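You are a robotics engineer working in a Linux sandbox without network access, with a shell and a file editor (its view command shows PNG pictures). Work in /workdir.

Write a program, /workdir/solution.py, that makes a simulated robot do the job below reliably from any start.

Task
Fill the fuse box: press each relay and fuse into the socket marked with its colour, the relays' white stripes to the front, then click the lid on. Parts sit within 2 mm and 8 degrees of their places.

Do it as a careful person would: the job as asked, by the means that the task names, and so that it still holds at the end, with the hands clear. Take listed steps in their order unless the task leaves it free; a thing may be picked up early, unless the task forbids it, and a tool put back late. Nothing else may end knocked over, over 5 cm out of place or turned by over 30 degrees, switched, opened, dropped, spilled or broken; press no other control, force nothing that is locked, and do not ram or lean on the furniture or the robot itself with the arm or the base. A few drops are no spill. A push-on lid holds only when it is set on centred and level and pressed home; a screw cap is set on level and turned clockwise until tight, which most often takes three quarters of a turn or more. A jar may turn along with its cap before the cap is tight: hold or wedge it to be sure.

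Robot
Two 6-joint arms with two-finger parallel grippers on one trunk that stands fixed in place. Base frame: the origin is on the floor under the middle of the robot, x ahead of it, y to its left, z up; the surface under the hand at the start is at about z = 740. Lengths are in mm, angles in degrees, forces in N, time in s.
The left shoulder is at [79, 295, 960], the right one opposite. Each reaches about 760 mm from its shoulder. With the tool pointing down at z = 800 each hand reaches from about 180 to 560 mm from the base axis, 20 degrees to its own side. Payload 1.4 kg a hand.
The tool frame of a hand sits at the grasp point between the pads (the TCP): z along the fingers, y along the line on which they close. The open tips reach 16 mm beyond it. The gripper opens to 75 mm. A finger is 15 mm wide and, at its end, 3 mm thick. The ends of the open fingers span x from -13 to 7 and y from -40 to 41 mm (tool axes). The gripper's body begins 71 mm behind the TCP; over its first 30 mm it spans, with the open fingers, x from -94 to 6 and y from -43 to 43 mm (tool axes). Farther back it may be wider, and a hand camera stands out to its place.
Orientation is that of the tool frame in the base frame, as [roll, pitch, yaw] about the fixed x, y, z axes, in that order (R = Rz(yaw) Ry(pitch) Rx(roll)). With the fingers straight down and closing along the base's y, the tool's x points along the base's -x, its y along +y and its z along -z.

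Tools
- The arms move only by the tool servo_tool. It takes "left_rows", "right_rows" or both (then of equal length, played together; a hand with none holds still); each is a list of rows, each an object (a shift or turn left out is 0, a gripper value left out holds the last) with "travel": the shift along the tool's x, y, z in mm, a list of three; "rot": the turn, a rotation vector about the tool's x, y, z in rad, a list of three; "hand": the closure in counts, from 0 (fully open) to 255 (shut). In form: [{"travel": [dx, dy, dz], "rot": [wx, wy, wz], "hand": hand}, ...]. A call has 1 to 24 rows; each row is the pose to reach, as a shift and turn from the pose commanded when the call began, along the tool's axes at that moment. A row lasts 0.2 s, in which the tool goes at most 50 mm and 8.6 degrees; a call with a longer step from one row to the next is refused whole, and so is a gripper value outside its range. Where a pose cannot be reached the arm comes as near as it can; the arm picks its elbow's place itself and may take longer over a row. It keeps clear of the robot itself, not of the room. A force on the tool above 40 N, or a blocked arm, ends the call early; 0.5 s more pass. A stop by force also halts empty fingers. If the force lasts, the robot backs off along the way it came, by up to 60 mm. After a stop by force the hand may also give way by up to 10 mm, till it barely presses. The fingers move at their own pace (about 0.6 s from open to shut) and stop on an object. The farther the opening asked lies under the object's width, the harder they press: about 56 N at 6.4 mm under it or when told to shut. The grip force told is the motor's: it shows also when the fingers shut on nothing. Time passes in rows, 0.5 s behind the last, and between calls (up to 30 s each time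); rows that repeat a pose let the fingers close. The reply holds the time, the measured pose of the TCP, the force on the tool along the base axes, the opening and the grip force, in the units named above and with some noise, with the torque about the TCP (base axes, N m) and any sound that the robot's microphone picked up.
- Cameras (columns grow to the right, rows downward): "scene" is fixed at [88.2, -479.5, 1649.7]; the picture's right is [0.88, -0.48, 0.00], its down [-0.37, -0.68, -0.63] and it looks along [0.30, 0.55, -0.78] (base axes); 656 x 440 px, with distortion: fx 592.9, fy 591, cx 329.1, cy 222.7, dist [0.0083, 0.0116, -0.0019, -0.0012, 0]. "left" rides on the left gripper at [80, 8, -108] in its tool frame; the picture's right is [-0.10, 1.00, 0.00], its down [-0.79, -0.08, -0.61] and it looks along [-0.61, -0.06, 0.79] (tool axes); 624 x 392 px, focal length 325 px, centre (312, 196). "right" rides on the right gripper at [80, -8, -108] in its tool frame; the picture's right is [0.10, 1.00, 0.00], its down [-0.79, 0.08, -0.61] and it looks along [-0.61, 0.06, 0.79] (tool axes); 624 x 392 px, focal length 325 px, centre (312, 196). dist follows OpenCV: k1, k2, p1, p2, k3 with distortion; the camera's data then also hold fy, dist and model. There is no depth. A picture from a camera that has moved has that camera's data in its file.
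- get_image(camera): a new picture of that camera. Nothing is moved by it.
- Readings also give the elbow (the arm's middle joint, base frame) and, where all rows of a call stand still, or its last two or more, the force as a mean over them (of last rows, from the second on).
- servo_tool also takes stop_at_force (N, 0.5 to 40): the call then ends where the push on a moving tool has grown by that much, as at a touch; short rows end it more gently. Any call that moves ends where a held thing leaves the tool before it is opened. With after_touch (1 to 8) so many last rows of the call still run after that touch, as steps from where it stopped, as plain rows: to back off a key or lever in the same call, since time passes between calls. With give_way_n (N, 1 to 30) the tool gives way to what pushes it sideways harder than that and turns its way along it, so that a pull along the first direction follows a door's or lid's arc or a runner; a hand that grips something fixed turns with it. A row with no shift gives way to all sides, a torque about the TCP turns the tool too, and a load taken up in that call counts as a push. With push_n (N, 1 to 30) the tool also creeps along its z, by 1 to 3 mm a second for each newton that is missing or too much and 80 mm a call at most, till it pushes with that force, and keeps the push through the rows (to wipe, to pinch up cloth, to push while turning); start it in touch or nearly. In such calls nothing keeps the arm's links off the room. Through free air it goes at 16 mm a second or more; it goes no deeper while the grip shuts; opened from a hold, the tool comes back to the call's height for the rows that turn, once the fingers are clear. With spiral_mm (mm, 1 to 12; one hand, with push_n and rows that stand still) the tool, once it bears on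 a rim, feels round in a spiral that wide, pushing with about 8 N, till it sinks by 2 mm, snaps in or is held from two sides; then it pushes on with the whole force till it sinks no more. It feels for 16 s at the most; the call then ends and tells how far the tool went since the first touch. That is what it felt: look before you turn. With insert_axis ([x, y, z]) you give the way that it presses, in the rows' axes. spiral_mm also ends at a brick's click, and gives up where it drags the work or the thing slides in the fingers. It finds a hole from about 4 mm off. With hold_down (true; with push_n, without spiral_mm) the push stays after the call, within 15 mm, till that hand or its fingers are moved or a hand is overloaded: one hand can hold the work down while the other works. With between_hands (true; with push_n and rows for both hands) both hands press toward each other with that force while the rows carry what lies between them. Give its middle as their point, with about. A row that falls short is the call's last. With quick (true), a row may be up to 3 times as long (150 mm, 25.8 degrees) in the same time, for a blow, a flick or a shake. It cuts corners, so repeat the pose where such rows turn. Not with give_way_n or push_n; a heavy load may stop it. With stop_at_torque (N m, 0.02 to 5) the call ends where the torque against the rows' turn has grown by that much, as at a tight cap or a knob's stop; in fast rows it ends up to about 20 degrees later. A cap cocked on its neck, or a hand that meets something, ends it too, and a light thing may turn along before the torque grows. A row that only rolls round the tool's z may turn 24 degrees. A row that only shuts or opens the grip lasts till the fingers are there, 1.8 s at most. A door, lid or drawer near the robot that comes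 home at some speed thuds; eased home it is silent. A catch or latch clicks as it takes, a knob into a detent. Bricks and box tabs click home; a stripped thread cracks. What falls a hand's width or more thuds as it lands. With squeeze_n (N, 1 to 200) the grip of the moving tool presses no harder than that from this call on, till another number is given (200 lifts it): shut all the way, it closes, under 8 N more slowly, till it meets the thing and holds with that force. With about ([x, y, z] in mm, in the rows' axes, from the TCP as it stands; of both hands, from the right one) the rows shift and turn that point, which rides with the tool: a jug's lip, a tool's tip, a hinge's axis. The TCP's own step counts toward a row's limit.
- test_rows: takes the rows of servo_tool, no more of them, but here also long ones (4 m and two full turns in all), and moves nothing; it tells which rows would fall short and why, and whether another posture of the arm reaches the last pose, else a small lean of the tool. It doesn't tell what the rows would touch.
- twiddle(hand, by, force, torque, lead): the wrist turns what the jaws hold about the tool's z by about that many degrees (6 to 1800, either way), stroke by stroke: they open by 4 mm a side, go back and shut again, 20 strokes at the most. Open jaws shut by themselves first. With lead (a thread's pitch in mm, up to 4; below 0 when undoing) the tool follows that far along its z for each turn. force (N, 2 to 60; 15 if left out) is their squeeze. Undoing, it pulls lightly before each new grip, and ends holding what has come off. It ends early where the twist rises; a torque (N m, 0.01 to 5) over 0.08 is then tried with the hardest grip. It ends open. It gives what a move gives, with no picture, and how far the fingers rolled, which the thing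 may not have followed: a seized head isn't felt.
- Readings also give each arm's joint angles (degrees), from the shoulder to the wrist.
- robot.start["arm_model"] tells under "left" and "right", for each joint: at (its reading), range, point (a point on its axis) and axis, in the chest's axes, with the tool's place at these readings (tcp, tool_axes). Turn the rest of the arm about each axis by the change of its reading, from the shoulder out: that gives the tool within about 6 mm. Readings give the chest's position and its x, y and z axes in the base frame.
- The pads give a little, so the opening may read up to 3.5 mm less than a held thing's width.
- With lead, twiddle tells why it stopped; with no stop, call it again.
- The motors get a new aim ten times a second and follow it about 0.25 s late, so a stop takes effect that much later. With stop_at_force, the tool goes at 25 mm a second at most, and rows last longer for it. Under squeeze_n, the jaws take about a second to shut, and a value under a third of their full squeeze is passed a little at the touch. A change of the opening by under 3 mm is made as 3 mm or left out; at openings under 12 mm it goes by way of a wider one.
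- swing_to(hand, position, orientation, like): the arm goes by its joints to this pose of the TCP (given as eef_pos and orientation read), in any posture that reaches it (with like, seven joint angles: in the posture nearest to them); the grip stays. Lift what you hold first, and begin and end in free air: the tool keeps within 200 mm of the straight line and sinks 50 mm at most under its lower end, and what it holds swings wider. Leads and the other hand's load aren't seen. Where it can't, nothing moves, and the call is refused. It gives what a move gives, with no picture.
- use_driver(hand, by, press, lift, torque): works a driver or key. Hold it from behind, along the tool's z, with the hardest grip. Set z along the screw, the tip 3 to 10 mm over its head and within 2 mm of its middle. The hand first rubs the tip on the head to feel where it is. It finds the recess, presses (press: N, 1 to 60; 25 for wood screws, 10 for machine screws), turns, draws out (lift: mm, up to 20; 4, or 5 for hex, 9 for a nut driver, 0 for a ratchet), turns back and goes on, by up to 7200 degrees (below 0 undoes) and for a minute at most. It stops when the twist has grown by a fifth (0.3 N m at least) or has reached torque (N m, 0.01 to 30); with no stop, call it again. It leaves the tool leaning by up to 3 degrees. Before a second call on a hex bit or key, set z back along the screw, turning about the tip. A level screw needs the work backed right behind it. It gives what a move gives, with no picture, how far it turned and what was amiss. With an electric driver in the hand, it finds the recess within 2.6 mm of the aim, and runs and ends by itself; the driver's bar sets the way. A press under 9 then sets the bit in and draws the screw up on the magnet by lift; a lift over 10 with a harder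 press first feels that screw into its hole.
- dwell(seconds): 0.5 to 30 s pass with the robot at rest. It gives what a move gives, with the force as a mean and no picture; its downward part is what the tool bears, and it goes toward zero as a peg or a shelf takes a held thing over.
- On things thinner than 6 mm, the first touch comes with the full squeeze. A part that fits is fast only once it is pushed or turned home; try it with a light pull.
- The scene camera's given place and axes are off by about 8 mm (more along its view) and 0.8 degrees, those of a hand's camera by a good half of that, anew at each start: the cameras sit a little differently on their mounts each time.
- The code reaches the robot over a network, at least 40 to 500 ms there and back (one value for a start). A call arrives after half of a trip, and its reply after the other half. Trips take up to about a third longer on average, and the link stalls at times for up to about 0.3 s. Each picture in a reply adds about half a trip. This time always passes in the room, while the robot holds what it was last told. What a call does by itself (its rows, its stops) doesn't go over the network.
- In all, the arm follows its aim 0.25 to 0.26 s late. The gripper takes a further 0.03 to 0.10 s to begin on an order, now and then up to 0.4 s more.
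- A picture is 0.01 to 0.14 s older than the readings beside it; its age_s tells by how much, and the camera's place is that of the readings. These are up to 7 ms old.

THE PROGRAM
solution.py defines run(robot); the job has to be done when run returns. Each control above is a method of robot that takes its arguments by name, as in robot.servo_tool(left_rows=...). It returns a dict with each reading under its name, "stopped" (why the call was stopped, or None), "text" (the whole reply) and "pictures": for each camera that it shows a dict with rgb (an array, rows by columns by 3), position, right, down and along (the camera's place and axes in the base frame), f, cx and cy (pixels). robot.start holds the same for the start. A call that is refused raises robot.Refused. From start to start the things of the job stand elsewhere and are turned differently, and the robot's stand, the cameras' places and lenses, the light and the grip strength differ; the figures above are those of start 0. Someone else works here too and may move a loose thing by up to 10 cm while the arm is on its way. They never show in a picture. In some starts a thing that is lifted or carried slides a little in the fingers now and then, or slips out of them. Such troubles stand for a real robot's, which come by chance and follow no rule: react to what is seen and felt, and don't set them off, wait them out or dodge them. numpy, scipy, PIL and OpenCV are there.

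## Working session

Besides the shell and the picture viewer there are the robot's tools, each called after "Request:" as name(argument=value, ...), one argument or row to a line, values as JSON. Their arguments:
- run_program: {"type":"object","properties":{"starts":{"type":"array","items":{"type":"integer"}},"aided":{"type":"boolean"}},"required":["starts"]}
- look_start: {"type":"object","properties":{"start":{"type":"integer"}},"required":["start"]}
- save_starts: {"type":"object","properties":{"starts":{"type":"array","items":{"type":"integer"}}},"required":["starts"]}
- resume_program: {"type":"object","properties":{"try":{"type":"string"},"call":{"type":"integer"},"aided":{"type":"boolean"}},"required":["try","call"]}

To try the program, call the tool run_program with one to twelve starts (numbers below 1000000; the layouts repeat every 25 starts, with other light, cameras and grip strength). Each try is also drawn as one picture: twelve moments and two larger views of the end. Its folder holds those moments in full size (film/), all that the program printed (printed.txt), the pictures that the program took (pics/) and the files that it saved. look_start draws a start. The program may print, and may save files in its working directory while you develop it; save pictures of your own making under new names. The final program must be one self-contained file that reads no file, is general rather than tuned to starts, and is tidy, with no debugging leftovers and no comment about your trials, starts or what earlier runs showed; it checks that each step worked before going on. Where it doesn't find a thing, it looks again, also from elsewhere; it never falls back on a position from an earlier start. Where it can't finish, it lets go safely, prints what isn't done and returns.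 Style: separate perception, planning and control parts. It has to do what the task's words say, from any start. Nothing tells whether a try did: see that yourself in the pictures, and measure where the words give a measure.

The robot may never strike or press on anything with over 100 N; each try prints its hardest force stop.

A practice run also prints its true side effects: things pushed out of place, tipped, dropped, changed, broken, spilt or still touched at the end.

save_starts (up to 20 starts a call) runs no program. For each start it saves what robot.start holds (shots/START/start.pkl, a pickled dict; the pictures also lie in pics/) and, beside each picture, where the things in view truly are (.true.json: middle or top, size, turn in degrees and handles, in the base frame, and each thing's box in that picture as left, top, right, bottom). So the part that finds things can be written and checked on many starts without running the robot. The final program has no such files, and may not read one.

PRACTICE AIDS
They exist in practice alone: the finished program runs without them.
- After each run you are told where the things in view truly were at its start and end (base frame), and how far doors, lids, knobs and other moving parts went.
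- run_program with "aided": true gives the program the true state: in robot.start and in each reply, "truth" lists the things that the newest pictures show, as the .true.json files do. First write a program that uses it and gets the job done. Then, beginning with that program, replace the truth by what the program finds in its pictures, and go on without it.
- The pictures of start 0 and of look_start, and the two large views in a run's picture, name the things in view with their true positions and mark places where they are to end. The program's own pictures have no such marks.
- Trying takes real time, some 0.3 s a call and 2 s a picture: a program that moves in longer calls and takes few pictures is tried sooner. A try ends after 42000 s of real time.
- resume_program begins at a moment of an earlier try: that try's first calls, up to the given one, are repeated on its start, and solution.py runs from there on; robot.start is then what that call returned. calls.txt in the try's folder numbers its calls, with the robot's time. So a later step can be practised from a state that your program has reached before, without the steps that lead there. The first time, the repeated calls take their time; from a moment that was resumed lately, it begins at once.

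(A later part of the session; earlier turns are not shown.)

```bash
cd /workdir && cat src/a_geometry.py src/b_shapes.py src/d_camera.py
```

```text
"""Fill a fuse box with relays and fuses, then click its lid on."""
import copy
from collections import Counter, namedtuple
from functools import cache
from itertools import pairwise, permutations, product

import cv2
import numpy as np
from scipy.ndimage import maximum_filter
from scipy.spatial.transform import Rotation

# ======================================================================================
# Geometry. Lengths are in mm, angles in degrees; a pose is a 4x4 matrix.
# A thing's own frame has x to its rear, y to its left and z up.
# ======================================================================================

X, Y, Z = np.eye(3)
POINTING_DOWN = np.diag([-1.0, 1.0, -1.0])


def pose(place=(0, 0, 0), turn=np.eye(3)):
    matrix = np.eye(4)
    matrix[:3, :3], matrix[:3, 3] = turn, place
    return matrix


def turn_about(vector):
    return Rotation.from_rotvec(vector, degrees=True).as_matrix()


def turn_vector(matrix):
    return Rotation.from_matrix(matrix[:3, :3]).as_rotvec(degrees=True)


def inverse(matrix):
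    back = matrix[:3, :3].T
    return pose(-back @ matrix[:3, 3], back)


def apply(matrix, points):
    return np.asarray(points, float) @ matrix[:3, :3].T + matrix[:3, 3]


def shifted(matrix, shift):
    """The same pose, moved along the base axes."""
    return pose(shift) @ matrix


def raised(matrix, z):
    """The same pose, lifted to a height if it is below that."""
    return shifted(matrix, Z * max(z - matrix[2, 3], 0))


def level_pose(place, yaw):
    return pose(place, turn_about(Z * yaw))


def yaw_of(matrix):
    return np.degrees(np.arctan2(matrix[1, 0] - matrix[0, 1], matrix[0, 0] + matrix[1, 1]))


def difference(first, second):
    """Shift and turn vector, along the base axes, that lead from one pose to another."""
    return second[:3, 3] - first[:3, 3], turn_vector(second[:3, :3] @ first[:3, :3].T)


def unit(vectors):
    return vectors / (np.linalg.norm(vectors, axis=-1, keepdims=True) + 1e-9)


def hand_pose(place, yaw, lean):
    """The tool with its fingers down, leaning forward by lean, and its camera toward the front."""
    return pose(place, turn_about(Z * yaw) @ turn_about(-Y * lean) @ POINTING_DOWN)


def steps_between(first, second, pace, turn_pace):
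    """How many steps of at most this shift and this turn lie between two poses."""
    shift, turn = difference(first, second)
    return max(np.linalg.norm(shift) / pace, np.linalg.norm(turn) / turn_pace, 1e-6)


def between(first, second, share):
    shift, turn = difference(first, second)
    return pose(first[:3, 3] + share * shift, turn_about(share * turn) @ first[:3, :3])


# ======================================================================================
# Perception: what the things look like
# ======================================================================================

BENCH_Z = 740.0
PAINT = {
    "orange": (240, 115, 35), "yellow": (235, 200, 30), "green": (35, 175, 75),
    "red": (215, 30, 35), "blue": (35, 105, 220), "purple": (115, 55, 175),
    "grey": (150, 150, 150), "black": (45, 45, 45), "white": (230, 230, 230),
    "wood": (160, 134, 96), "holder": (108, 108, 108), "box": (58, 58, 58),
    "socket": (112, 112, 116), "handle": (60, 60, 64), "print": (170, 170, 170),
    "some fuse": (220, 110, 35), "some relay": (110, 105, 115), "clear": (146, 128, 104), "pin": (160, 160, 160),
}
BRIGHTER = np.ones(3) / np.sqrt(3)
ANY_CONTRAST = np.zeros(3)
CORNER_SIGNS = np.array([(a, b, c) for a in (-1, 1) for b in (-1, 1) for c in (-1, 1)])


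def contrast_of(colour):
    """The direction in colour space in which a paint stands out from dull surroundings."""
    chroma = np.array(PAINT[colour], float) - np.mean(PAINT[colour])
    if colour == "clear":
        return unit(np.array([-1.0, 0.0, 1.0]))
    if colour.startswith("some") or np.linalg.norm(chroma) < 50:
        return ANY_CONTRAST
    return unit(chroma)


class Block:
    """A box with rounded edges, set in its shape's frame by a pose.

    creases: edges between two seen faces show too. joined: the top (1) or bottom (-1) edges don't show.
    """

    def __init__(self, place, size, colour, radius=0.0, creases=False, joined=0, weight=1.0):
        self.pose = pose(place)
        self.half = np.array(size, float) / 2
        self.colour, self.radius, self.creases, self.joined, self.weight = colour, radius, creases, joined, weight

    def corners(self, margin=0.0):
        return apply(self.pose, CORNER_SIGNS * (self.half + margin))

    def faces(self, eye):
        """Outline and paint of each face that is turned to the eye."""
        local = apply(inverse(self.pose), eye)
        for axis in range(3):
            if abs(local[axis]) > self.half[axis]:
                side = CORNER_SIGNS[:, axis] == np.sign(local[axis])
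                shade = 0.65 + 0.35 * abs(self.pose[2, axis])
                yield self.corners()[side][[0, 1, 3, 2]], np.array(PAINT[self.colour]) * shade

    def lines(self, eye):
        """The edges seen from the eye: ends, outward direction, radius, contrast, weight."""
        local, core = apply(inverse(self.pose), eye), self.half - self.radius
        for along in range(3):
            a, b = (along + 1) % 3, (along + 2) % 3
            for signs in ((-1, -1), (-1, 1), (1, -1), (1, 1)):
                seen = [s * local[k] > self.half[k] for s, k in zip(signs, (a, b))]
                out = np.zeros(3)
                out[[a, b]] = signs
                if not any(seen) or (all(seen) and not self.creases) or out[2] * self.joined > 0:
                    continue
                reach = np.eye(3)[along] * core[along]
                ends = apply(self.pose, [out * core - reach, out * core + reach])
                contrast = ANY_CONTRAST if all(seen) else contrast_of(self.colour)
                yield ends, self.pose[:3, :3] @ out, self.radius, contrast, self.weight

    def hides(self, eye, points, margin):
        """Which points lie behind this block, grown by the margin."""
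        back = inverse(self.pose)
        start = apply(back, eye)
        ray = apply(back, points) - start + 1e-9
        low, high = (-self.half - margin - start) / ray, (self.half + margin - start) / ray
        enter, leave = np.minimum(low, high).max(1), np.maximum(low, high).min(1)
        return (enter < leave) & (leave > 0) & (enter < 1 - (2 * margin + 2) / np.linalg.norm(ray, axis=1))


class Mark:
    """A printed rectangle on a face; sides names its clean edges: front, rear, left, right."""

    def __init__(self, place, size, colour, sides="frlr", weight=1.0):
        self.pose = pose(place)
        self.half = np.array([size[0], size[1], 0.0]) / 2
        self.colour, self.sides, self.weight = colour, sides, weight

    def faces(self, eye):
        if apply(inverse(self.pose), eye)[2] > 0:
            yield apply(self.pose, CORNER_SIGNS[[0, 2, 6, 4]] * self.half), np.array(PAINT[self.colour])

    def lines(self, eye):
        if unit(apply(inverse(self.pose), eye))[2] < 0.1:
            return
        for flag, out, along in zip(self.sides, (-X, X, Y, -Y), (Y, Y, X, X)):
            if flag != "-":
                ends = apply(self.pose, [(out - along) * self.half, (out + along) * self.half])
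                yield ends, self.pose[:3, :3] @ out, 0.0, BRIGHTER, self.weight


def placed(pieces, where):
    """Fresh pieces of a part, moved to their place in a larger shape."""
    for piece in pieces:
        piece.pose = where @ piece.pose
    return pieces


class Relay:
    """A kind of part. Its origin is the middle of its body's underside; its pins reach below that.

    pieces gives its shape, as it shows from close by or from afar.
    """
    name, colours = "relay", ("black", "grey", "purple")
    length, width, height, pins = 28.0, 28.0, 26.0, 12.0
    blades = [(-8, 0, 6.3, 0.8), (0, 8.4, 6.3, 0.8), (0, -8.4, 6.3, 0.8), (8.5, 0, 0.8, 6.3)]

    @staticmethod
    def pieces(colour, close=False):
        return [Block((0, 0, 13), (27.8, 27.8, 26), colour, radius=1.5),
                Mark((-9.7, 0, 26), (5.35, 22.4), "white"),
                Mark((5, 0, 26), (12, 17), "print" if colour == "grey" else "socket", sides="----")]


class Fuse:
    """The other kind of part."""
    name, colours = "fuse", ("yellow", "green", "orange", "red", "blue")
    length, width, height, pins = 30.0, 9.0, 22.0, 12.0
    blades = [(-8, 0, 8, 0.8), (8, 0, 8, 0.8)]

    @staticmethod
    def pieces(colour, close=False):
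        return [Block((0, 0, 9.25), (28.4, 8.1, 18.5), colour, radius=0.5, joined=1),
                Block((0, 0, 20.1), (29.9, 9.2, 3.2), "some fuse", 0.5, creases=close, joined=0 if close else -1)]


def whole_part(kind, colour):
    """A part with its pins, which show only while it is in no seat."""
    pieces = kind.pieces(colour)
    if kind is Fuse:
        pieces[1].colour = colour
    return pieces + [Block((x, y, -kind.pins / 2), (*size, kind.pins), "pin", joined=1, weight=0.5)
                     for x, y, *size in kind.blades]


HOLDER_HEIGHT = 20.0
HOLDER_SIZE = {Relay: (104, 160), Fuse: (106, 170)}
HOLDER_SLOTS = {Relay: [(-29, 58), (-29, 0), (-29, -58), (29, 29), (29, -29)],
                Fuse: [(x, y) for x in (-29, 29) for y in (69, 23, -23, -69)]}
BOX_HEIGHT = 36.0
SOCKETS = {Relay: [(31.5, 100.0 - 50 * i) for i in range(5)],
           Fuse: [(-22.55, 30.48 * (3.5 - i)) for i in range(8)]}
LABEL_X = {Relay: 4.4, Fuse: -44.7}


def holder_pieces(kind):
    """A holder's origin is the middle of its top."""
    return [Block((0, 0, -HOLDER_HEIGHT / 2), (*HOLDER_SIZE[kind], HOLDER_HEIGHT), "holder", creases=True)]


def label_mark(kind, y):
    if kind is Relay:
        return Mark((LABEL_X[Relay], y, 0), (10.9, 40.6), "print", sides="f-lr", weight=0.5)
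    return Mark((LABEL_X[Fuse], y, 0), (10.4, 24.5), "some fuse")


def box_pieces():
    """The box's origin is the middle of its printed top."""
    pieces = [Block((-1, 0, -BOX_HEIGHT / 2), (116, 254, BOX_HEIGHT), "box", weight=0),
              Block((-1, 0, 2 - BOX_HEIGHT), (30, 306, 4), "box", weight=0)]
    for x, y in SOCKETS[Fuse]:
        pieces += [Mark((x, y, 0), (31.3, 11.5), "socket", sides="-rlr"), label_mark(Fuse, y)]
    for x, y in SOCKETS[Relay]:
        pieces += [Mark((x, y, 0), (30.6, 30.6), "socket", sides="-rlr"),
                   Mark((14.1, y, 0), (4.2, 22.5), "white"), label_mark(Relay, y)]
    return pieces


LID_HEIGHT = 45.0
LID_HOME = pose((-1, 0, 35.8))
HANDLE = np.array([15.5, 66.0, 21.7])


def lid_pieces():
    """The lid's origin is the middle of its clear top, under the handle."""
    return [Block((0, 0, -LID_HEIGHT / 2), (125.3, 266, LID_HEIGHT), "clear", radius=2.0, weight=0.5),
            Block((0, 0, HANDLE[2] / 2), HANDLE, "handle", radius=2.0)]


# ======================================================================================
# Perception: the hand's own place in its camera
# ======================================================================================

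# A finger's outline in the tool frame, y counted outward from its pad: down its back, round the tip, up its far edge.
FINGER_OUTLINE = np.array([(6.1, 20.8, -43.5), (6.0, 7.7, -11.6), (5.8, 3.0, 15.3), (6.5, 0.3, 16.0),
                           (-5.0, 0.1, 16.1), (-18.0, 0.2, 2.1), (-36.5, 1.4, -18.9)])
FINGER_BACKS = [[(6.5, 0, 16), (6, 3, 16), (6, 7.7, -11.6), (6, 0, -11.6)],
                [(6, 0, -11.6), (6, 7.7, -11.6), (6, 25, -52), (6, 25, -66), (6, 0, -66)]]
FINGER_PAD = [(6.5, 0, 16), (-5, 0, 16), (-18, 0, 2), (-65, 1, -50), (6, 0, -66)]
CROSSBAR = [(10, -75, -61), (10, 75, -61), (10, 75, -100), (10, -75, -100)]
TIPS = pose(Z * 16)
WRIST = np.array([-44.0, 0.0, -186.0])
HAND_CORNERS = np.r_[(80, 0, -108) + CORNER_SIGNS * (11, 18, 11), (-44, 0, -86) + CORNER_SIGNS * (50, 43, 15)]


class Edge:
    """A single edge of an outline."""
    weight = 1.0

    def __init__(self, ends, out):
        self.ends, self.out = ends, out

    def lines(self, eye):
        yield self.ends, self.out, 0.0, ANY_CONTRAST, self.weight


def on_finger(points, sign, gap):
    return (np.array(points, float) + Y * gap / 2) * (1, sign, 1)


def fit_fingers(view, mount, gap):
    """The tool frame as the camera really sees it, found from the outline of the fingers."""
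    pieces = []
    for sign in (-1, 1):
        outline = on_finger(FINGER_OUTLINE, sign, gap)
        pieces += [Edge(outline[i:i + 2], out) for i, out in enumerate([sign * Y] * 2 + [X + Z] + [-sign * Y] * 3)]
    return align(view, pieces, inverse(mount), (14, 14, 16), (5, 5, 5, 0.01, 0.01, 0.01), enough=1.1)


def cover_hand(view, mount, gap, pads=True):
    """Mask the gripper in a view; without the pads, what lies between them stays in sight."""
    view.covered[:] = 0
    seen = inverse(mount)
    view.cover(apply(seen, CROSSBAR))
    for sign in (-1, 1):
        for outline in FINGER_BACKS + [FINGER_PAD] * pads:
            view.cover(apply(seen, on_finger(outline, sign, gap)), margin=3 * pads)
```

```bash
cd /workdir && cat src/c_vision.py src/e_colours.py
```

```text
# ======================================================================================
# Perception: finding a shape in a picture and fitting its pose
# ======================================================================================

def colour_balance(picture):
    """Gains for red, green and blue that give the bench its usual colour."""
    rgb, gains = picture["rgb"][::2, ::2].reshape(-1, 3).astype(float), np.ones(3)
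    for _ in range(3):
        red, green, blue = (rgb * gains).T
        wood = (red > 1.07 * green) & (green > 1.12 * blue) & (red < 2.3 * blue) & (red > 60)
        if wood.mean() > 0.02:
            gains = np.array(PAINT["wood"]) / np.median(rgb[wood], axis=0)
    return gains


class View:
    """One picture. told is the camera's pose by the readings; covered marks useless pixels."""

    def __init__(self, picture, balance):
        self.rgb = np.minimum(picture["rgb"] * balance, 255 * balance.min()).astype(np.float32)
        self.focal = np.array([picture["f"], picture.get("fy", picture["f"])])
        self.centre = np.array([picture["cx"], picture["cy"]]) - 0.5
        self.distortion = np.array(picture.get("dist", np.zeros(5)), float)
        axes = np.array([picture["right"], picture["down"], picture["along"]]).T
        self.told = pose(picture["position"], Rotation.from_matrix(axes).as_matrix())
        self.covered = np.zeros(self.rgb.shape[:2], np.uint8)

    def pixels(self, points):
        """Where points given in the camera's frame show."""
        flat = points[..., :2] / np.maximum(points[..., 2:], 1e-3)
        if self.distortion.any():
            k1, k2, p1, p2, k3 = self.distortion
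            x, y = np.clip(flat[..., 0], -2, 2), np.clip(flat[..., 1], -2, 2)
            r2 = x * x + y * y
            gain = 1 + r2 * (k1 + r2 * (k2 + r2 * k3))
            flat = np.stack([x * gain + 2 * p1 * x * y + p2 * (r2 + 2 * x * x),
                             y * gain + 2 * p2 * x * y + p1 * (r2 + 2 * y * y)], -1)
        return np.clip(flat * self.focal + self.centre, -5000, 5000)

    def colours(self, pixels, image=None):
        """The picture's values at a two-dimensional array of pixels."""
        image = self.rgb if image is None else image
        return cv2.remap(image, pixels.astype(np.float32), None, cv2.INTER_CUBIC, borderMode=cv2.BORDER_REPLICATE)

    def usable(self, pixels):
        rows, columns = self.covered.shape
        u, v = np.round(pixels[..., 0]).astype(int), np.round(pixels[..., 1]).astype(int)
        inside = (u >= 3) & (u < columns - 3) & (v >= 3) & (v < rows - 3)
        return inside & (self.covered[np.clip(v, 0, rows - 1), np.clip(u, 0, columns - 1)] == 0)

    def cover(self, points, margin=3):
        """Mark the hull of points in the camera's frame as useless."""
        hull = cv2.convexHull(np.round(self.pixels(points)).astype(np.int32))
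        cv2.fillConvexPoly(self.covered, hull, 1)
        cv2.polylines(self.covered, [hull], True, 1, 2 * margin + 1)


class EdgePoints:
    """Points along the edges of a shape that show in a view."""
    SPACING = 3.0

    def __init__(self, view, pieces, seen):
        eye = inverse(seen)[:3, 3]
        rows = []
        for owner, piece in enumerate(pieces):
            for ends, out, radius, contrast, weight in piece.lines(eye) if piece.weight else ():
                length = np.linalg.norm(np.diff(view.pixels(apply(seen, ends)), axis=0))
                if length < 4:
                    continue
                count = int(min((length - 4) / self.SPACING + 1, 60))
                share = (2 + (length - 4) * (np.arange(count) + 0.5) / count) / length
                points = ends[0] + share[:, None] * (ends[1] - ends[0])
                along = unit(ends[1] - ends[0])
                across = unit(np.cross(along, ends[0] - eye))
                across *= np.sign(across @ out)
                rest = np.r_[across, along, contrast, weight, owner]
                rows.append(np.c_[points + radius * across, np.tile(rest, (count, 1))])
        table = np.vstack(rows) if rows else np.zeros((0, 14))
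        in_camera = apply(seen, table[:, :3])
        keep = view.usable(view.pixels(in_camera)) & (in_camera[:, 2] > 20)
        for owner, piece in enumerate(pieces):
            if isinstance(piece, Block):
                keep &= ~piece.hides(eye, table[:, :3], 1.0) | (table[:, 13] == owner) | self.rests_on(piece, table)
        table = table[keep]
        self.points, self.across, self.along = table[:, :3], table[:, 3:6], table[:, 6:9]
        self.contrast, self.weight, self.owner = table[:, 9:12], table[:, 12], table[:, 13].astype(int)

    @staticmethod
    def rests_on(block, table):
        return apply(inverse(block.pose), table[:, :3])[:, 2] > block.half[2] - 0.7

    def normals(self, view, seen):
        """Each point's pixel and the outward direction there."""
        at = view.pixels(apply(seen, self.points))
        normal = unit(view.pixels(apply(seen, self.points + 0.1 * self.along)) - at)[:, ::-1] * (1, -1)
        outward = view.pixels(apply(seen, self.points + 0.1 * self.across)) - at
        return at, normal * np.sign((outward * normal).sum(1))[:, None]

    def search(self, view, seen, reach):
        """For each point: the nearby edge in the picture, its normal, and how clear it is."""
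        at, normal = self.normals(view, seen)
        tangent = normal[:, ::-1] * (1, -1)
        steps = np.arange(-2 * reach - 4, 2 * reach + 5) / 2
        line = at[:, None] + steps[None, :, None] * normal[:, None]
        profile = sum(view.colours(line + side * tangent[:, None]) for side in (-1.5, -0.5, 0.5, 1.5)) / 4
        slope = (profile[:, :-4] + profile[:, 1:-3] - profile[:, 3:-1] - profile[:, 4:]) / 3
        steps = steps[2:-2]
        directed = self.contrast.any(1)[:, None]
        response = np.where(directed, np.einsum("nsc,nc->ns", slope, self.contrast), np.linalg.norm(slope, axis=2))
        middle = response[:, 1:-1]
        peak = (middle >= response[:, :-2]) & (middle > response[:, 2:]) & (middle > 0)
        merit = peak * np.sqrt(np.maximum(middle, 0)) * np.exp(-0.5 * (steps[1:-1] / (0.8 * reach)) ** 2)
        best, each = merit.argmax(1) + 1, np.arange(len(at))
        before, top, after = (response[each, best + k] for k in (-1, 0, 1))
        offset = steps[best] + 0.25 * (before - after) / np.minimum(before - 2 * top + after, -1e-6)
        clear = np.clip((top - 2.5) / 8, 0, 1) * (merit.max(1) > 0)
        return at + np.clip(offset, -reach - 1, reach + 1)[:, None] * normal, normal, clear


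class Fit:
    """A shape's pose in the camera's frame, fitted to the edges in a view.

    freedom is how far the pose may be off the guess along and about the shape's x, y and z.
    support is the share of edge points that were found, count how many that is; strain is the squared
    distance from the guess in units of freedom.
    """

    def __init__(self, view, pieces, guess, freedom, reaches=(7, 5, 3, 2, 2), start=np.eye(4)):
        self.seen, self.support, self.count, self.strain = guess @ start, 0.0, 0, 0.0
        stiffness = np.diag(1 / np.array(freedom, float) ** 2)
        for reach in reaches:
            self.edges = EdgePoints(view, pieces, self.seen)
            if len(self.edges.points) < 6:
                self.support, self.count = 0.0, 0
                return
            targets, normals, clear = self.edges.search(view, self.seen, reach)
            for tolerance in (reach, reach / 2, reach / 3.5):
                errors = self.step(view, targets, normals, clear, tolerance, guess, stiffness)
            self.found = (np.abs(errors) < 0.9) & (clear > 0.15)
            self.support, self.count = self.found.mean(), int(self.found.sum())
        off = inverse(guess) @ self.seen
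        self.strain = np.sum((np.r_[off[:3, 3], turn_vector(off)] / freedom) ** 2)

    def step(self, view, targets, normals, clear, tolerance, guess, stiffness):
        """One step of robust least squares; gives the errors that are left, in pixels."""
        points = self.edges.points
        in_camera = apply(self.seen, points)
        errors = ((targets - view.pixels(in_camera)) * normals).sum(1)
        scaled = normals * view.focal / in_camera[:, 2:]
        push = np.c_[scaled, -(scaled * in_camera[:, :2]).sum(1) / in_camera[:, 2]] @ self.seen[:3, :3]
        jacobian = np.c_[push, np.cross(points, push) * np.pi / 180]
        weights = self.edges.weight * clear / (1 + (errors / tolerance) ** 2) ** 2
        off = inverse(guess) @ self.seen
        information = jacobian.T @ (jacobian * weights[:, None]) + stiffness
        pull = jacobian.T @ (errors * weights) - stiffness @ np.r_[off[:3, 3], turn_vector(off)]
        change = np.linalg.solve(information, pull)
        self.seen = self.seen @ pose(change[:3], turn_about(change[3:]))
        return errors - jacobian @ change


def likely_poses(view, pieces, guess, span, turns=((0, 0, 0),), count=4):
    """The poses, shifted by up to span along the shape's axes, at which most of its edges meet contrast."""
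    smooth = cv2.GaussianBlur(view.rgb, (0, 0), 1.5)
    slopes = [cv2.Sobel(smooth, cv2.CV_32F, 1 - k, k, scale=1 / 8) for k in (0, 1)]
    peaks = []
    for turn in turns:
        seen = guess @ pose(turn=turn_about(turn))
        edges = EdgePoints(view, pieces, seen)
        if len(edges.points) < 6:
            continue
        some = slice(None, None, len(edges.points) // 150 + 1)
        step = max(3.5 * np.median(apply(seen, edges.points)[:, 2]) / view.focal[0], max(span) / 12)
        grid = np.stack(np.meshgrid(*(np.arange(-(s // step), s // step + 1) * step for s in span), indexing="ij"), -1)
        pixels = view.pixels(apply(seen, edges.points[some]) + (grid.reshape(-1, 1, 3) @ guess[:3, :3].T))
        normal, contrast = edges.normals(view, seen)[1][some], edges.contrast[some]
        slope = -sum(view.colours(pixels, slopes[k]) * normal[:, k:k + 1] for k in (0, 1))
        response = np.where(contrast.any(1), (slope * contrast).sum(2), np.linalg.norm(slope, axis=2))
        scores = np.sqrt(np.clip(response, 0, 16)).mean(1).reshape(grid.shape[:3])
        for at in map(tuple, np.argwhere(scores == maximum_filter(scores, 3))):
            peaks.append((scores[at], guess @ pose(grid[at], turn_about(turn))))
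    return [place for _, place in sorted(peaks, key=lambda peak: -peak[0])[:count]]


def best_of(fits):
    return max(fits, key=lambda fit: fit.count * fit.support ** 2, default=None)


def align(view, pieces, guess, span, freedom, enough=0.88):
    """Fit a shape at a guess; where that fails, at the likeliest poses around it."""
    fit = Fit(view, pieces, guess, freedom)
    if fit.support >= enough:
        return fit
    starts = likely_poses(view, pieces, guess, span)
    return best_of([fit] + [Fit(view, pieces, start, freedom) for start in starts])


def tint(rgb):
    """A colour without its brightness."""
    rgb = np.asarray(rgb, np.float32) + 4
    return rgb / rgb.sum(-1, keepdims=True)


def shades(image):
    """How much like wood, how grey and how bright each pixel is; shadows change only the last."""
    near = [np.exp(-((tint(image) - tint(PAINT[name])) ** 2).sum(-1) / 0.065 ** 2) for name in ("wood", "white")]
    return 100 * np.dstack([*near, 0.6 * np.log(image.max(2) + 20.0)]).astype(np.float32)


def draw_flat(pieces, eye, half, cell):
    """A shape on the bench as it shows from the eye on the level plane through its origin."""
    fine = 3
    size = (2 * np.array(half) + 1) * fine
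    canvas = np.full((*size, 3), PAINT["wood"], np.uint8)
    order = sorted(pieces, key=lambda piece: (piece.pose[2, 3] + piece.half[2] > 1,
                                              isinstance(piece, Mark), -np.linalg.norm(piece.pose[:3, 3] - eye)))
    for piece in order:
        for outline, paint in piece.faces(eye):
            flat = eye[:2] + (outline[:, :2] - eye[:2]) * (eye[2] / (eye[2] - outline[:, 2:]))
            corners = (flat / cell * fine + (size - 1) / 2)[:, ::-1]
            cv2.fillConvexPoly(canvas, np.round(corners * 16).astype(np.int32), paint.tolist(), shift=4)
    return cv2.resize(shades(canvas), None, fx=1 / fine, fy=1 / fine, interpolation=cv2.INTER_AREA)


def likeness(image, valid, template):
    """Correlation of a template with the valid part of an image, lowered where little is valid."""
    def slide(picture, kernel):
        return cv2.matchTemplate(np.ascontiguousarray(picture), np.ascontiguousarray(kernel), cv2.TM_CCORR)

    ones = np.ones(template.shape[:2], np.float32)
    template = template - template.mean((0, 1))
    image = (image - image[valid > 0].mean(0)) * valid[..., None]
    count = slide(valid, ones) + 1e-3
    cross, image_spread = slide(image, template), slide((image ** 2).sum(2), ones)
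    template_spread = slide(valid, (template ** 2).sum(2))
    for channel in range(image.shape[2]):
        image_sum, template_sum = slide(image[..., channel], ones), slide(valid, template[..., channel])
        cross -= image_sum * template_sum / count
        image_spread -= image_sum ** 2 / count
        template_spread -= template_sum ** 2 / count
    score = cross / np.sqrt(np.maximum(image_spread, 30 * count) * np.maximum(template_spread, 30 * count))
    return score * np.sqrt(np.minimum(count / (0.6 * ones.size), 1))


def search_bench(view, camera, pieces, guess, span, turns, cell):
    """The likeliest level poses of a shape within span of a guess, tried at some turns; best first."""
    corners = np.vstack([piece.corners() for piece in pieces if isinstance(piece, Block)])
    half = np.ceil((np.abs(corners[:, :2]).max(0) + 14) / cell).astype(int)
    wide = half + int(np.ceil(span / cell))
    grid = np.dstack(np.meshgrid(*(np.arange(-n, n + 1) * cell for n in wide), [0.0], indexing="ij"))
    distance = np.linalg.norm(camera[:3, 3] - guess[:3, 3])
    smooth = cv2.GaussianBlur(shades(view.rgb), (0, 0), max(0.5 * cell * view.focal[0] / distance, 0.5))
    peaks = []
    for turn in turns:
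        frame = guess @ level_pose((0, 0, 0), turn)
        in_camera = apply(inverse(camera) @ frame, grid)
        pixels = view.pixels(in_camera)
        valid = (view.usable(pixels) & (in_camera[..., 2] > 20)).astype(np.float32)
        if valid.sum() < 100:
            continue
        template = draw_flat(pieces, apply(inverse(frame), camera[:3, 3]), half, cell)
        scores = likeness(view.colours(pixels, smooth), valid, cv2.GaussianBlur(template, (0, 0), 0.6))
        for at in np.argwhere((scores == cv2.dilate(scores, np.ones((5, 5)))) & (scores > 0.3)):
            peaks.append((scores[tuple(at)], frame @ pose((*((at - wide + half) * cell), 0))))
    return [place for _, place in sorted(peaks, key=lambda peak: -peak[0])]


def locate(view, camera, pieces, guess, span, turns, cell=3.0):
    """The best fit of a level shape near a guess, or None."""
    freedom = (15, 15, 15, 4, 4, 6)
    fit = best_of(Fit(view, pieces, inverse(camera) @ place, freedom, reaches=(12, 9, 7, 5, 3, 2, 2))
                  for place in search_bench(view, camera, pieces, guess, span, turns, cell)[:6])
    return fit and align(view, pieces, fit.seen, (15, 15, 15), freedom)


# ======================================================================================
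# Perception: colours
# ======================================================================================

HUES = {"red": 0, "orange": 22, "yellow": 51, "green": 131, "blue": 216, "purple": 268}
WOOD_HUE = 36


def patch(view, seen, middle, size):
    """The colours on a rectangle or in a box of a shape; None where much of it is out of sight."""
    grid = np.stack(np.meshgrid(*(np.linspace(-s / 2, s / 2, 15 if s else 1) for s in size)), -1).reshape(-1, 3)
    pixels = view.pixels(apply(seen, grid + middle))
    usable = view.usable(pixels)
    return np.maximum(view.colours(pixels[None])[0][usable], 0) if usable.mean() > 0.8 else None


def purity(colours):
    return np.ptp(colours, axis=-1) / (colours.max(-1) + 40)


def hue(colours):
    red, green, blue = np.moveaxis(colours, -1, 0)
    return np.degrees(np.arctan2(np.sqrt(3) * (green - blue), 2 * red - green - blue))


def hue_gap(colours, name):
    return np.abs((hue(colours) - HUES.get(name, WOOD_HUE) + 180) % 360 - 180)


def vivid(colours):
    """A patch's colour where lettering and glare wash it out least."""
    return np.median(colours[np.argsort(-purity(colours))[:len(colours) // 5]], axis=0)


def brightness(colours):
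    return colours @ (0.3, 0.59, 0.11)


def name_colour(kind, colours, middle_grey=0.0):
    """Which of a kind's colours a lettered patch has; a brightness between them tells grey from black."""
    colour = vivid(colours)
    name = min((name for name in kind.colours if name in HUES), key=lambda name: hue_gap(colour, name))
    if kind is Relay and (purity(colour) < 0.21 or hue_gap(colour, name) > 35):
        return "grey" if np.percentile(brightness(colours), 10) > middle_grey else "black"
    return name


def label_colour(view, seen, kind, y):
    """The colour that the box's label asks for at the socket at y."""
    middle = LABEL_X[kind], y, 0
    if kind is Relay:
        label = patch(view, seen, middle, (7, 36, 0))
        plate = patch(view, seen, (SOCKETS[kind][0][0], y, 0), (26, 26, 0))
        return None if label is None or plate is None else name_colour(kind, label, 0.86 * np.median(plate))
    label, number = patch(view, seen, middle, (5, 20, 0)), patch(view, seen, middle, (5, 10, 0))
    if label is None or number is None:
        return None
    name = name_colour(kind, label)
    # In bright light orange pales to yellow, but its number is white where yellow's is black.
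    return "orange" if name == "yellow" and number.mean() > 0.98 * label.mean() else name


def part_colour(view, seen, kind, holder_grey):
    """The colour of an upright part: a relay's by its top, a fuse's by its shaded front.

    Gives None where the place doesn't show, and an empty name where no part stands there.
    """
    face = patch(view, seen, *(((0, 0, kind.height), (24, 24, 0)) if kind is Relay else ((-14.2, 0, 9), (0, 5, 14))))
    if face is None:
        return None
    colour = name_colour(kind, face, 0.92 * holder_grey)
    outline = Fit(view, kind.pieces(colour), seen, (1, 1, 0.5, 1, 1, 2), reaches=(3, 2)).support
    there = outline > 0.58 if kind is Relay else outline > 0.3 and np.median(purity(face)) > 0.2
    return colour if there else ""


def top_brightness(view, seen, pieces):
    """How bright the top of a shape's first block is, where the others don't hide it."""
    lines = [np.linspace(-half + 4, half - 4, 21) for half in pieces[0].half[:2]]
    grid = np.stack(np.meshgrid(*lines, 0), -1).reshape(-1, 3)
    for piece in pieces[1:]:
        if isinstance(piece, Block):
            grid = grid[~piece.hides(inverse(seen)[:3, 3], grid, 1.0)]
    pixels = view.pixels(apply(seen, grid))
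    values = brightness(view.colours(pixels[None])[0])[view.usable(pixels)]
    return np.percentile(values, 65) if len(values) > 30 else None
```

```bash
cd /workdir && cat src/f_things.py src/g_strays.py
```

```text
# ======================================================================================
# Perception: what stands where
# ======================================================================================

ALL_TURNS = np.arange(-49, 50, 7)


class Seat:
    """A socket or a holder's slot.

    label is the colour that a socket asks for, holds that of the part in it, rise how far that part is above home.
    An unread socket's label, or an unread slot's part, has yet to be looked at. jams counts failed insertions.
    """

    def __init__(self, thing, kind, place):
        self.thing, self.kind, self.place = thing, kind, place
        self.label, self.holds, self.rise, self.fast = None, None, 0.0, False
        self.unread, self.jams = True, 0

    def __str__(self):
        number = [seat for seat in self.thing.seats if seat.kind is self.kind].index(self) + 1
        return f"{self.kind.name} place {number} of the {self.thing.name}"

    @property
    def done(self):
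        return self.fast and self.holds == self.label

    @property
    def free(self):
        return not self.holds and not self.jams

    def takes(self, source):
        """Whether the part in another seat, or loose in this one, is to end here."""
        wanted = source.kind is self.kind and source.holds == self.label and not source.done and self.jams < 3
        return wanted and (source is self if source.holds == source.label else not self.holds)

    def local(self, rise=None):
        return pose((*self.place, self.rise if rise is None else rise))

    def pose(self, arm, rise=None):
        return self.thing.pose(arm) @ self.local(rise)

    def fit_part(self, view, fit, colour):
        """The fit of a part that stands in it, at whatever rise, given its thing's fit."""
        pieces, freedom = self.kind.pieces(colour), (0.6, 0.6, 2, 1.5, 1.5, 1.5)
        return best_of(Fit(view, pieces, fit.seen @ self.local(rise), freedom, (5, 3, 2)) for rise in (0, 4, 8, 12))


class Thing:
    """Something that stands level. Each arm keeps its own sighting: the pose, and its sag at that time.

    While it is lost, its latest pose tells no more than where to look first.
    """

    def __init__(self, name, look_first):
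        self.name, self.latest, self.height = name, look_first, look_first[2, 3]
        self.seats, self.sightings, self.lost = [], {}, True

    def body(self):
        raise NotImplementedError

    @property
    def known(self):
        return not any(seat.unread for seat in self.seats)

    def read(self, view, fit):
        """Note what a view tells of its unread seats."""

    def labels_like(self, colour):
        """Its labels that have about this hue."""
        return [label_mark(seat.kind, seat.place[1]) for seat in self.seats
                if seat.label in HUES and abs(HUES[seat.label] - HUES[colour]) < 40]

    def odd_pixels(self, view, fit):
        """Where its top doesn't look as it should."""
        return np.zeros_like(view.covered)

    def parts(self, without=None):
        return [piece for seat in self.seats if seat.holds and seat is not without
                for piece in placed(seat.kind.pieces(seat.holds), seat.local())]

    def pieces(self, without=None):
        return self.body() + self.parts(without)

    def pose(self, arm):
        return self.sightings[arm.side][0] if arm.side in self.sightings else self.latest

    def keep(self, arm, place):
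        """Keep an arm's sighting; the other arm's is void if the thing has moved."""
        if np.linalg.norm((place - self.pose(arm))[:3, 3]) > 35:
            self.sightings.clear()
        self.latest, self.lost = place, False
        self.sightings[arm.side] = place, arm.sag.copy()

    def attend(self, arm):
        """Give the arm the sag that goes with its sighting."""
        if arm.side in self.sightings:
            arm.sag = self.sightings[arm.side][1].copy()

    def fit(self, arm, view, span=130.0, without=None):
        """Its fit in a view, at its last pose or else within span of that; None where it doesn't show."""
        pieces, guess = self.pieces(without), self.pose(arm)
        fit = align(view, pieces, inverse(arm.camera) @ guess, (14, 14, 14), (8, 8, 8, 2, 2, 2))
        if span and (fit.support < 0.85 or arm.side not in self.sightings):
            fit = best_of(filter(None, [fit, locate(view, arm.camera, pieces, guess, span, ALL_TURNS - yaw_of(guess))]))
        place = arm.camera @ fit.seen
        plausible = abs(place[2, 3] - self.height) < 30 and place[2, 2] > np.cos(np.radians(9))
        return fit if plausible and fit.count > 60 and self.matches(fit) else None

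    def matches(self, fit):
        return fit.support > 0.65

    def sight(self, arm, view, **options):
        """Fit it in a view and keep the result; where it doesn't show, that arm's sighting is void."""
        fit = self.fit(arm, view, **options)
        if fit:
            arm.level_by(fit.seen)
            self.keep(arm, arm.camera @ fit.seen)
        else:
            self.lost = True
            self.sightings.pop(arm.side, None)
        return fit


class Box(Thing):
    def __init__(self):
        super().__init__("fuse box", pose((520, 40, BENCH_Z + BOX_HEIGHT)))
        self.seats = [Seat(self, kind, place) for kind in (Relay, Fuse) for place in SOCKETS[kind]]

    def body(self):
        return box_pieces()

    def matches(self, fit):
        """Through the lid its print is faint; the more edge points are found, the smaller a share is needed."""
        return fit.support > 0.65 - min(fit.count, 700) / 5000

    def read(self, view, fit):
        for seat in self.seats:
            label = seat.unread and label_colour(view, fit.seen, seat.kind, seat.place[1])
            if label:
                seat.label, seat.unread = label, False

    def odd_pixels(self, view, fit):
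        """Where most of the print is hidden."""
        odd, printed = np.zeros_like(view.covered), fit.edges.owner < len(self.body())
        points, hidden = fit.edges.points[printed], ~fit.found[printed]
        near = np.linalg.norm(points[:, None] - points, axis=2) < 14
        for point in apply(fit.seen, points[hidden & (near @ (hidden - 0.55) > 1)]):
            cv2.circle(odd, np.round(view.pixels(point)).astype(int).tolist(), int(8 * view.focal[0] / point[2]), 1, -1)
        return odd


class Holder(Thing):
    def __init__(self, kind):
        super().__init__(kind.name + " holder", pose((440, 280 if kind is Relay else -230, BENCH_Z + HOLDER_HEIGHT)))
        self.kind, self.seats = kind, [Seat(self, kind, place) for place in HOLDER_SLOTS[kind]]
        for seat in self.seats:
            seat.holds = "some " + kind.name

    def body(self):
        return holder_pieces(self.kind)

    def read(self, view, fit):
        grey = top_brightness(view, fit.seen, self.pieces())
        for seat in self.seats:
            colour = part_colour(view, fit.seen @ seat.local(0), self.kind, grey) if grey and seat.unread else None
            if colour is not None:
                seat.holds, seat.rise, seat.unread = colour or None, 0.0, False

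    def odd_pixels(self, view, fit):
        """Where it is much brighter or darker than most of its top."""
        top, grey = np.zeros_like(view.covered), top_brightness(view, fit.seen, self.pieces())
        if grey:
            outline = view.pixels(apply(fit.seen, self.body()[0].corners(-2)[[1, 3, 7, 5]]))
            cv2.fillConvexPoly(top, np.round(outline).astype(np.int32), 1)
            share = brightness(view.rgb) / grey
            top &= (share > 1.2) | (share < 0.65)
        return top


class Lid(Thing):
    def __init__(self):
        super().__init__("lid", pose((590, 330, BENCH_Z + LID_HEIGHT)))
        self.height += (LID_HOME[2, 3] + BOX_HEIGHT - LID_HEIGHT) / 2  # It may rest on the bench or on the box.
        self.fast = False

    def body(self):
        return lid_pieces()

    def matches(self, fit):
        """Its clear edges may be faint; the better the handle shows, the fewer of them are needed."""
        handle = fit.found[fit.edges.owner == 1]
        return fit.support > 0.65 - (handle.sum() / 350 if handle.sum() > 0.85 * len(handle) else 0)


class Load:
    """What a hand holds. grip is its pose in the tool frame; it may slide down and turn about the closing line."""
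    SLIDES = [pose(Z * slide, turn_about(Y * turn)) for slide in (0, -4, 4, -8, 8, -12) for turn in (0, -7, 7)]

    def __init__(self, name, pieces, width, grip):
        axis = np.abs(grip[1, :3]).argmax()
        squared = turn_about(np.degrees(np.cross(grip[:3, axis] * np.sign(grip[1, axis]), Y))) @ grip[:3, :3]
        up = squared[:, 2 if axis < 2 else 0]
        self.first = self.grip = pose(grip[:3, 3] * (1, axis == 2, 1), squared)
        self.pivot = inverse(self.grip) @ pose(turn=np.c_[np.cross(Y, up), Y, up])
        self.name, self.pieces, self.width = name, placed(pieces, inverse(self.pivot)), width
        self.tracked = False

    def opaque(self):
        """Corners of what it hides, in its own frame."""
        raise NotImplementedError

    def track(self, arm, view):
        """Find it between the fingers and mask it in the view. Seen from straight above, a slide wouldn't show."""
        cover_hand(view, arm.mount, self.width + 1, pads=False)
        guess = inverse(arm.mount) @ self.first @ self.pivot
        fit = max((Fit(view, self.pieces, guess, (1.2, 1, 4, 1, 3.5, 1), (5, 3, 2, 2), slide) for slide in self.SLIDES),
                  key=lambda fit: fit.count * fit.support - fit.strain)
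        if fit.support > 0.55 and unit(inverse(guess)[:3, 3])[2] < 0.9:
            self.grip, self.tracked = arm.mount @ fit.seen @ inverse(self.pivot), True
        cover_hand(view, arm.mount, arm.gap)
        view.cover(apply(inverse(arm.mount) @ self.grip, self.opaque()))
        return fit

    def tool_for(self, place):
        return place @ inverse(self.grip)

    def too_far_turned(self, arm, place):
        """Whether it has turned in the fingers so far that the arm hardly gets it to a pose any more."""
        return arm.margin(self.tool_for(place)) < min(arm.margin(place @ inverse(self.first)) - 8, 10)


class HeldPart(Load):
    def __init__(self, kind, colour, width, grip):
        super().__init__(f"{colour} {kind.name}", kind.pieces(colour, close=True), width, grip)
        self.kind, self.colour = kind, colour

    def opaque(self):
        corners = apply(self.pivot, self.pieces[0].corners())
        return np.r_[corners, corners * (0.8, 0.8, 1) - Z * self.kind.pins]

    @property
    def clearance(self):
        """How far the fingertips are above its origin."""
        return apply(inverse(self.grip), FINGER_OUTLINE[3:5])[:, 2].min()


class HeldLid(Load):
    def __init__(self, grip):
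        super().__init__("lid", lid_pieces(), HANDLE[1], grip)

    def opaque(self):
        return apply(self.pivot, self.pieces[1].corners())


# ======================================================================================
# Perception: parts that have fallen
# ======================================================================================

UPRIGHT, HEAD_DOWN = np.eye(3), turn_about(X * 180)
ON_SIDE = [turn_about(X * 90) @ turn_about(Z * 90 * quarters) for quarters in range(4)]


def extent(kind):
    """The corners of the box round a part with its pins."""
    return CORNER_SIGNS * (kind.length, kind.width, kind.height + kind.pins) / 2 + Z * (kind.height - kind.pins) / 2


def resting(kind, turn):
    """A turned part's pose over the point of a level surface that lies under its body's middle."""
    centred = pose(turn=turn) @ pose(-Z * kind.height / 2)
    return shifted(centred, Z * -apply(centred, extent(kind))[:, 2].min())


class Stray(Thing):
    """A part that is in no seat. Its own frame is level; local is the part's pose in that frame."""

    def __init__(self, kind, colour, turn, place):
        super().__init__(f"{colour} {kind.name}", place)
        self.kind, self.colour, self.local = kind, colour, resting(kind, turn)

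    def body(self):
        return placed(whole_part(self.kind, self.colour), self.local)

    def fit(self, arm, view, **_):
        guess = inverse(arm.camera) @ self.pose(arm)
        fit = align(view, self.body(), guess, (18, 18, 18), (8, 8, 8, 1.5, 1.5, 4), enough=1.1)
        return fit if fit.support > 0.5 else None


def of_colour(rgb, colour):
    """Which pixels may belong to a part of this colour."""
    return (hue_gap(rgb, colour) < 21) & (purity(rgb) > 0.25) if colour in HUES else purity(rgb) < 0.16


def like_wood(rgb):
    return (hue_gap(rgb, "wood") < 13) & (purity(rgb) > 0.16) & (purity(rgb) < 0.38)


def without_pieces(view, shapes):
    """A copy of a view in which pieces are masked; shapes lists them with the pose in which their shape is seen."""
    view = copy.deepcopy(view)
    for pieces, seen in shapes:
        for piece in pieces:
            corners = apply(seen @ piece.pose, CORNER_SIGNS * (piece.half + 2))
            if corners[:, 2].min() > 20:
                view.cover(corners, margin=1)
    return view


def pins_show(view, pieces, seen):
    """The share of a part's pins, as far as its body doesn't hide them, that looks like metal."""
    line = np.outer(np.linspace(-4, 4, 5), Z)
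    points = np.vstack([apply(piece.pose, line) for piece in pieces if piece.colour == "pin"])
    points = points[~pieces[0].hides(inverse(seen)[:3, 3], points, 0.5)]
    return np.mean(purity(view.colours(view.pixels(apply(seen, points))[None])) < 0.2) if len(points) > 2 else 0.75


def stripe_shows(view, seen):
    """The share of a relay's stripe that is brighter than most of its top."""
    stripe = patch(view, seen, (-9.7, 0, Relay.height), (3, 19, 0))
    top = patch(view, seen, (0, 0, Relay.height), (25, 25, 0))
    if stripe is None or top is None or unit(inverse(seen)[:3, 3] - Z * Relay.height)[2] < 0.15:
        return 0.75
    return np.mean(brightness(stripe) > np.median(brightness(top)) + 12)


def body_shows(view, seen, kind, colour, up=Z):
    """The share of a part's body that has its colour, apart from lettering; up points to its upper face."""
    size, middle = np.array([kind.length, kind.width, kind.height]), Z * kind.height / 2
    body = patch(view, seen, middle, 0.8 * size)
    face = patch(view, seen, middle + up * size / 2, 0.8 * size * (np.abs(up) < 0.5))
    if body is None or (colour not in HUES and (face is None or name_colour(kind, face, 72) != colour)):
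        return 0.0
    return np.mean(of_colour(body[brightness(body) <= np.percentile(brightness(body), 65)], colour))


class Scan:
    """What a view shows that no thing explains. rest is the view without the seated parts."""

    def __init__(self, arm, view, things):
        self.arm, self.camera, self.view, self.things = arm, arm.camera, view, things
        self.fits = [thing.fit(arm, view, span=0) for thing in things]
        self.seen = [fit.seen if fit else inverse(arm.camera) @ thing.pose(arm)
                     for thing, fit in zip(things, self.fits)]
        self.rest = without_pieces(view, zip((thing.parts() for thing in things), self.seen))

    def pixels(self, colour):
        """Which pixels may belong to a loose part. The things are grey or black too, but plain or printed."""
        alike = [thing.labels_like(colour) if colour in HUES else thing.body() for thing in self.things]
        free = without_pieces(self.rest, zip(alike, self.seen)).covered == 0
        smooth = cv2.GaussianBlur(free[..., None] * self.rest.rgb, (0, 0), 0.7)
        mask = (free & of_colour(smooth, colour) & ~like_wood(smooth)).astype(np.uint8)
        for thing, fit in zip(self.things, self.fits):
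            if fit and colour not in HUES:
                mask |= thing.odd_pixels(self.rest, fit) & (self.rest.covered == 0) & of_colour(self.rest.rgb, colour)
        mask = cv2.morphologyEx(mask, cv2.MORPH_CLOSE, np.ones((3, 3)))
        return cv2.morphologyEx(mask, cv2.MORPH_OPEN, np.ones((5, 5)))

    def spots(self, kind, colour):
        """The points within reach, on the bench or on a thing's top, that bear a part-sized patch of such pixels."""
        tops = [(self.camera @ seen, thing.body()[0].half) for thing, seen in zip(self.things, self.seen)]
        _, _, sizes, middles = cv2.connectedComponentsWithStats(self.pixels(colour))
        spots = []
        for size, middle in zip(sizes[1:, cv2.CC_STAT_AREA], middles[1:]):
            ray = self.camera[:3, :3] @ np.r_[(middle - self.rest.centre) / self.rest.focal, 1]
            for top, half in tops + [(pose(Z * BENCH_Z), np.full(3, np.inf))]:
                depth = (top[2, 3] + kind.width / 2 - self.camera[2, 3]) / min(ray[2], -0.05)
                spot = self.camera[:3, 3] + depth * ray - Z * kind.width / 2
                if all(np.abs(apply(inverse(top), spot))[:2] < half[:2]):
                    spots.append((size * (depth / self.rest.focal[0]) ** 2 / (kind.length * kind.height), spot))
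                    break
        return [spot for area, spot in spots if 0.2 < area < 4.5 and 220 < spot[0] < 700 and abs(spot[1]) < 600]

    def note_seat(self, kind, colour):
        """Whether such a part stands in a seat that was thought free; the seat is then marked as holding it."""
        for thing, fit in zip(self.things, self.fits):
            for seat in thing.seats if fit else ():
                if seat.kind is kind and not seat.holds:
                    part = seat.fit_part(self.view, fit, colour)
                    if part.support > 0.68 and part.count > 14 and body_shows(self.view, part.seen, kind, colour) > 0.7:
                        seat.holds, seat.rise = colour, max((inverse(fit.seen) @ part.seen)[2, 3], 0)
                        return True
        return False

    def candidates(self, kind, colour, spot):
        """The ways in which a part could lie at a spot: how well each agrees with the view, its turn, its fit."""
        turns = [HEAD_DOWN, *(ON_SIDE if kind is Relay else ON_SIDE[:1])]
        if kind is Relay or spot[2] > BENCH_Z + 10:
            turns.append(UPRIGHT)
        yaws = np.outer(np.arange(0, 360, 10), Z)
        for turn in turns:
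            local = resting(kind, turn)
            pieces = placed(whole_part(kind, colour), local)
            for start in likely_poses(self.rest, pieces, inverse(self.camera) @ pose(spot), (24, 24, 0), yaws, count=8):
                fit = Fit(self.rest, pieces, start, (8, 8, 8, 2, 2, 8))
                body = body_shows(self.rest, fit.seen @ local, kind, colour, turn[2])
                if body > 0.65 and fit.count > 30 and fit.support > (0.45 if colour in HUES else 0.75):
                    pins = pins_show(self.rest, pieces, fit.seen)
                    stripe = stripe_shows(self.rest, fit.seen @ local) if kind is Relay else 0
                    yield fit.count * fit.support ** 2 * body * (1 + pins) * (1 + stripe), turn, fit

    def identify(self, kind, colour, near):
        """The stray part near a point; None where there is no such part."""
        options = [option for spot in self.spots(kind, colour) if np.linalg.norm((spot - near)[:2]) < 60
                   for option in self.candidates(kind, colour, spot)]
        if not options:
            return None
        _, turn, fit = max(options, key=lambda option: option[0])
        place = self.camera @ fit.seen
        stray = Stray(kind, colour, turn, level_pose(place[:3, 3], yaw_of(place)))
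        stray.keep(self.arm, stray.latest)
        return stray
```

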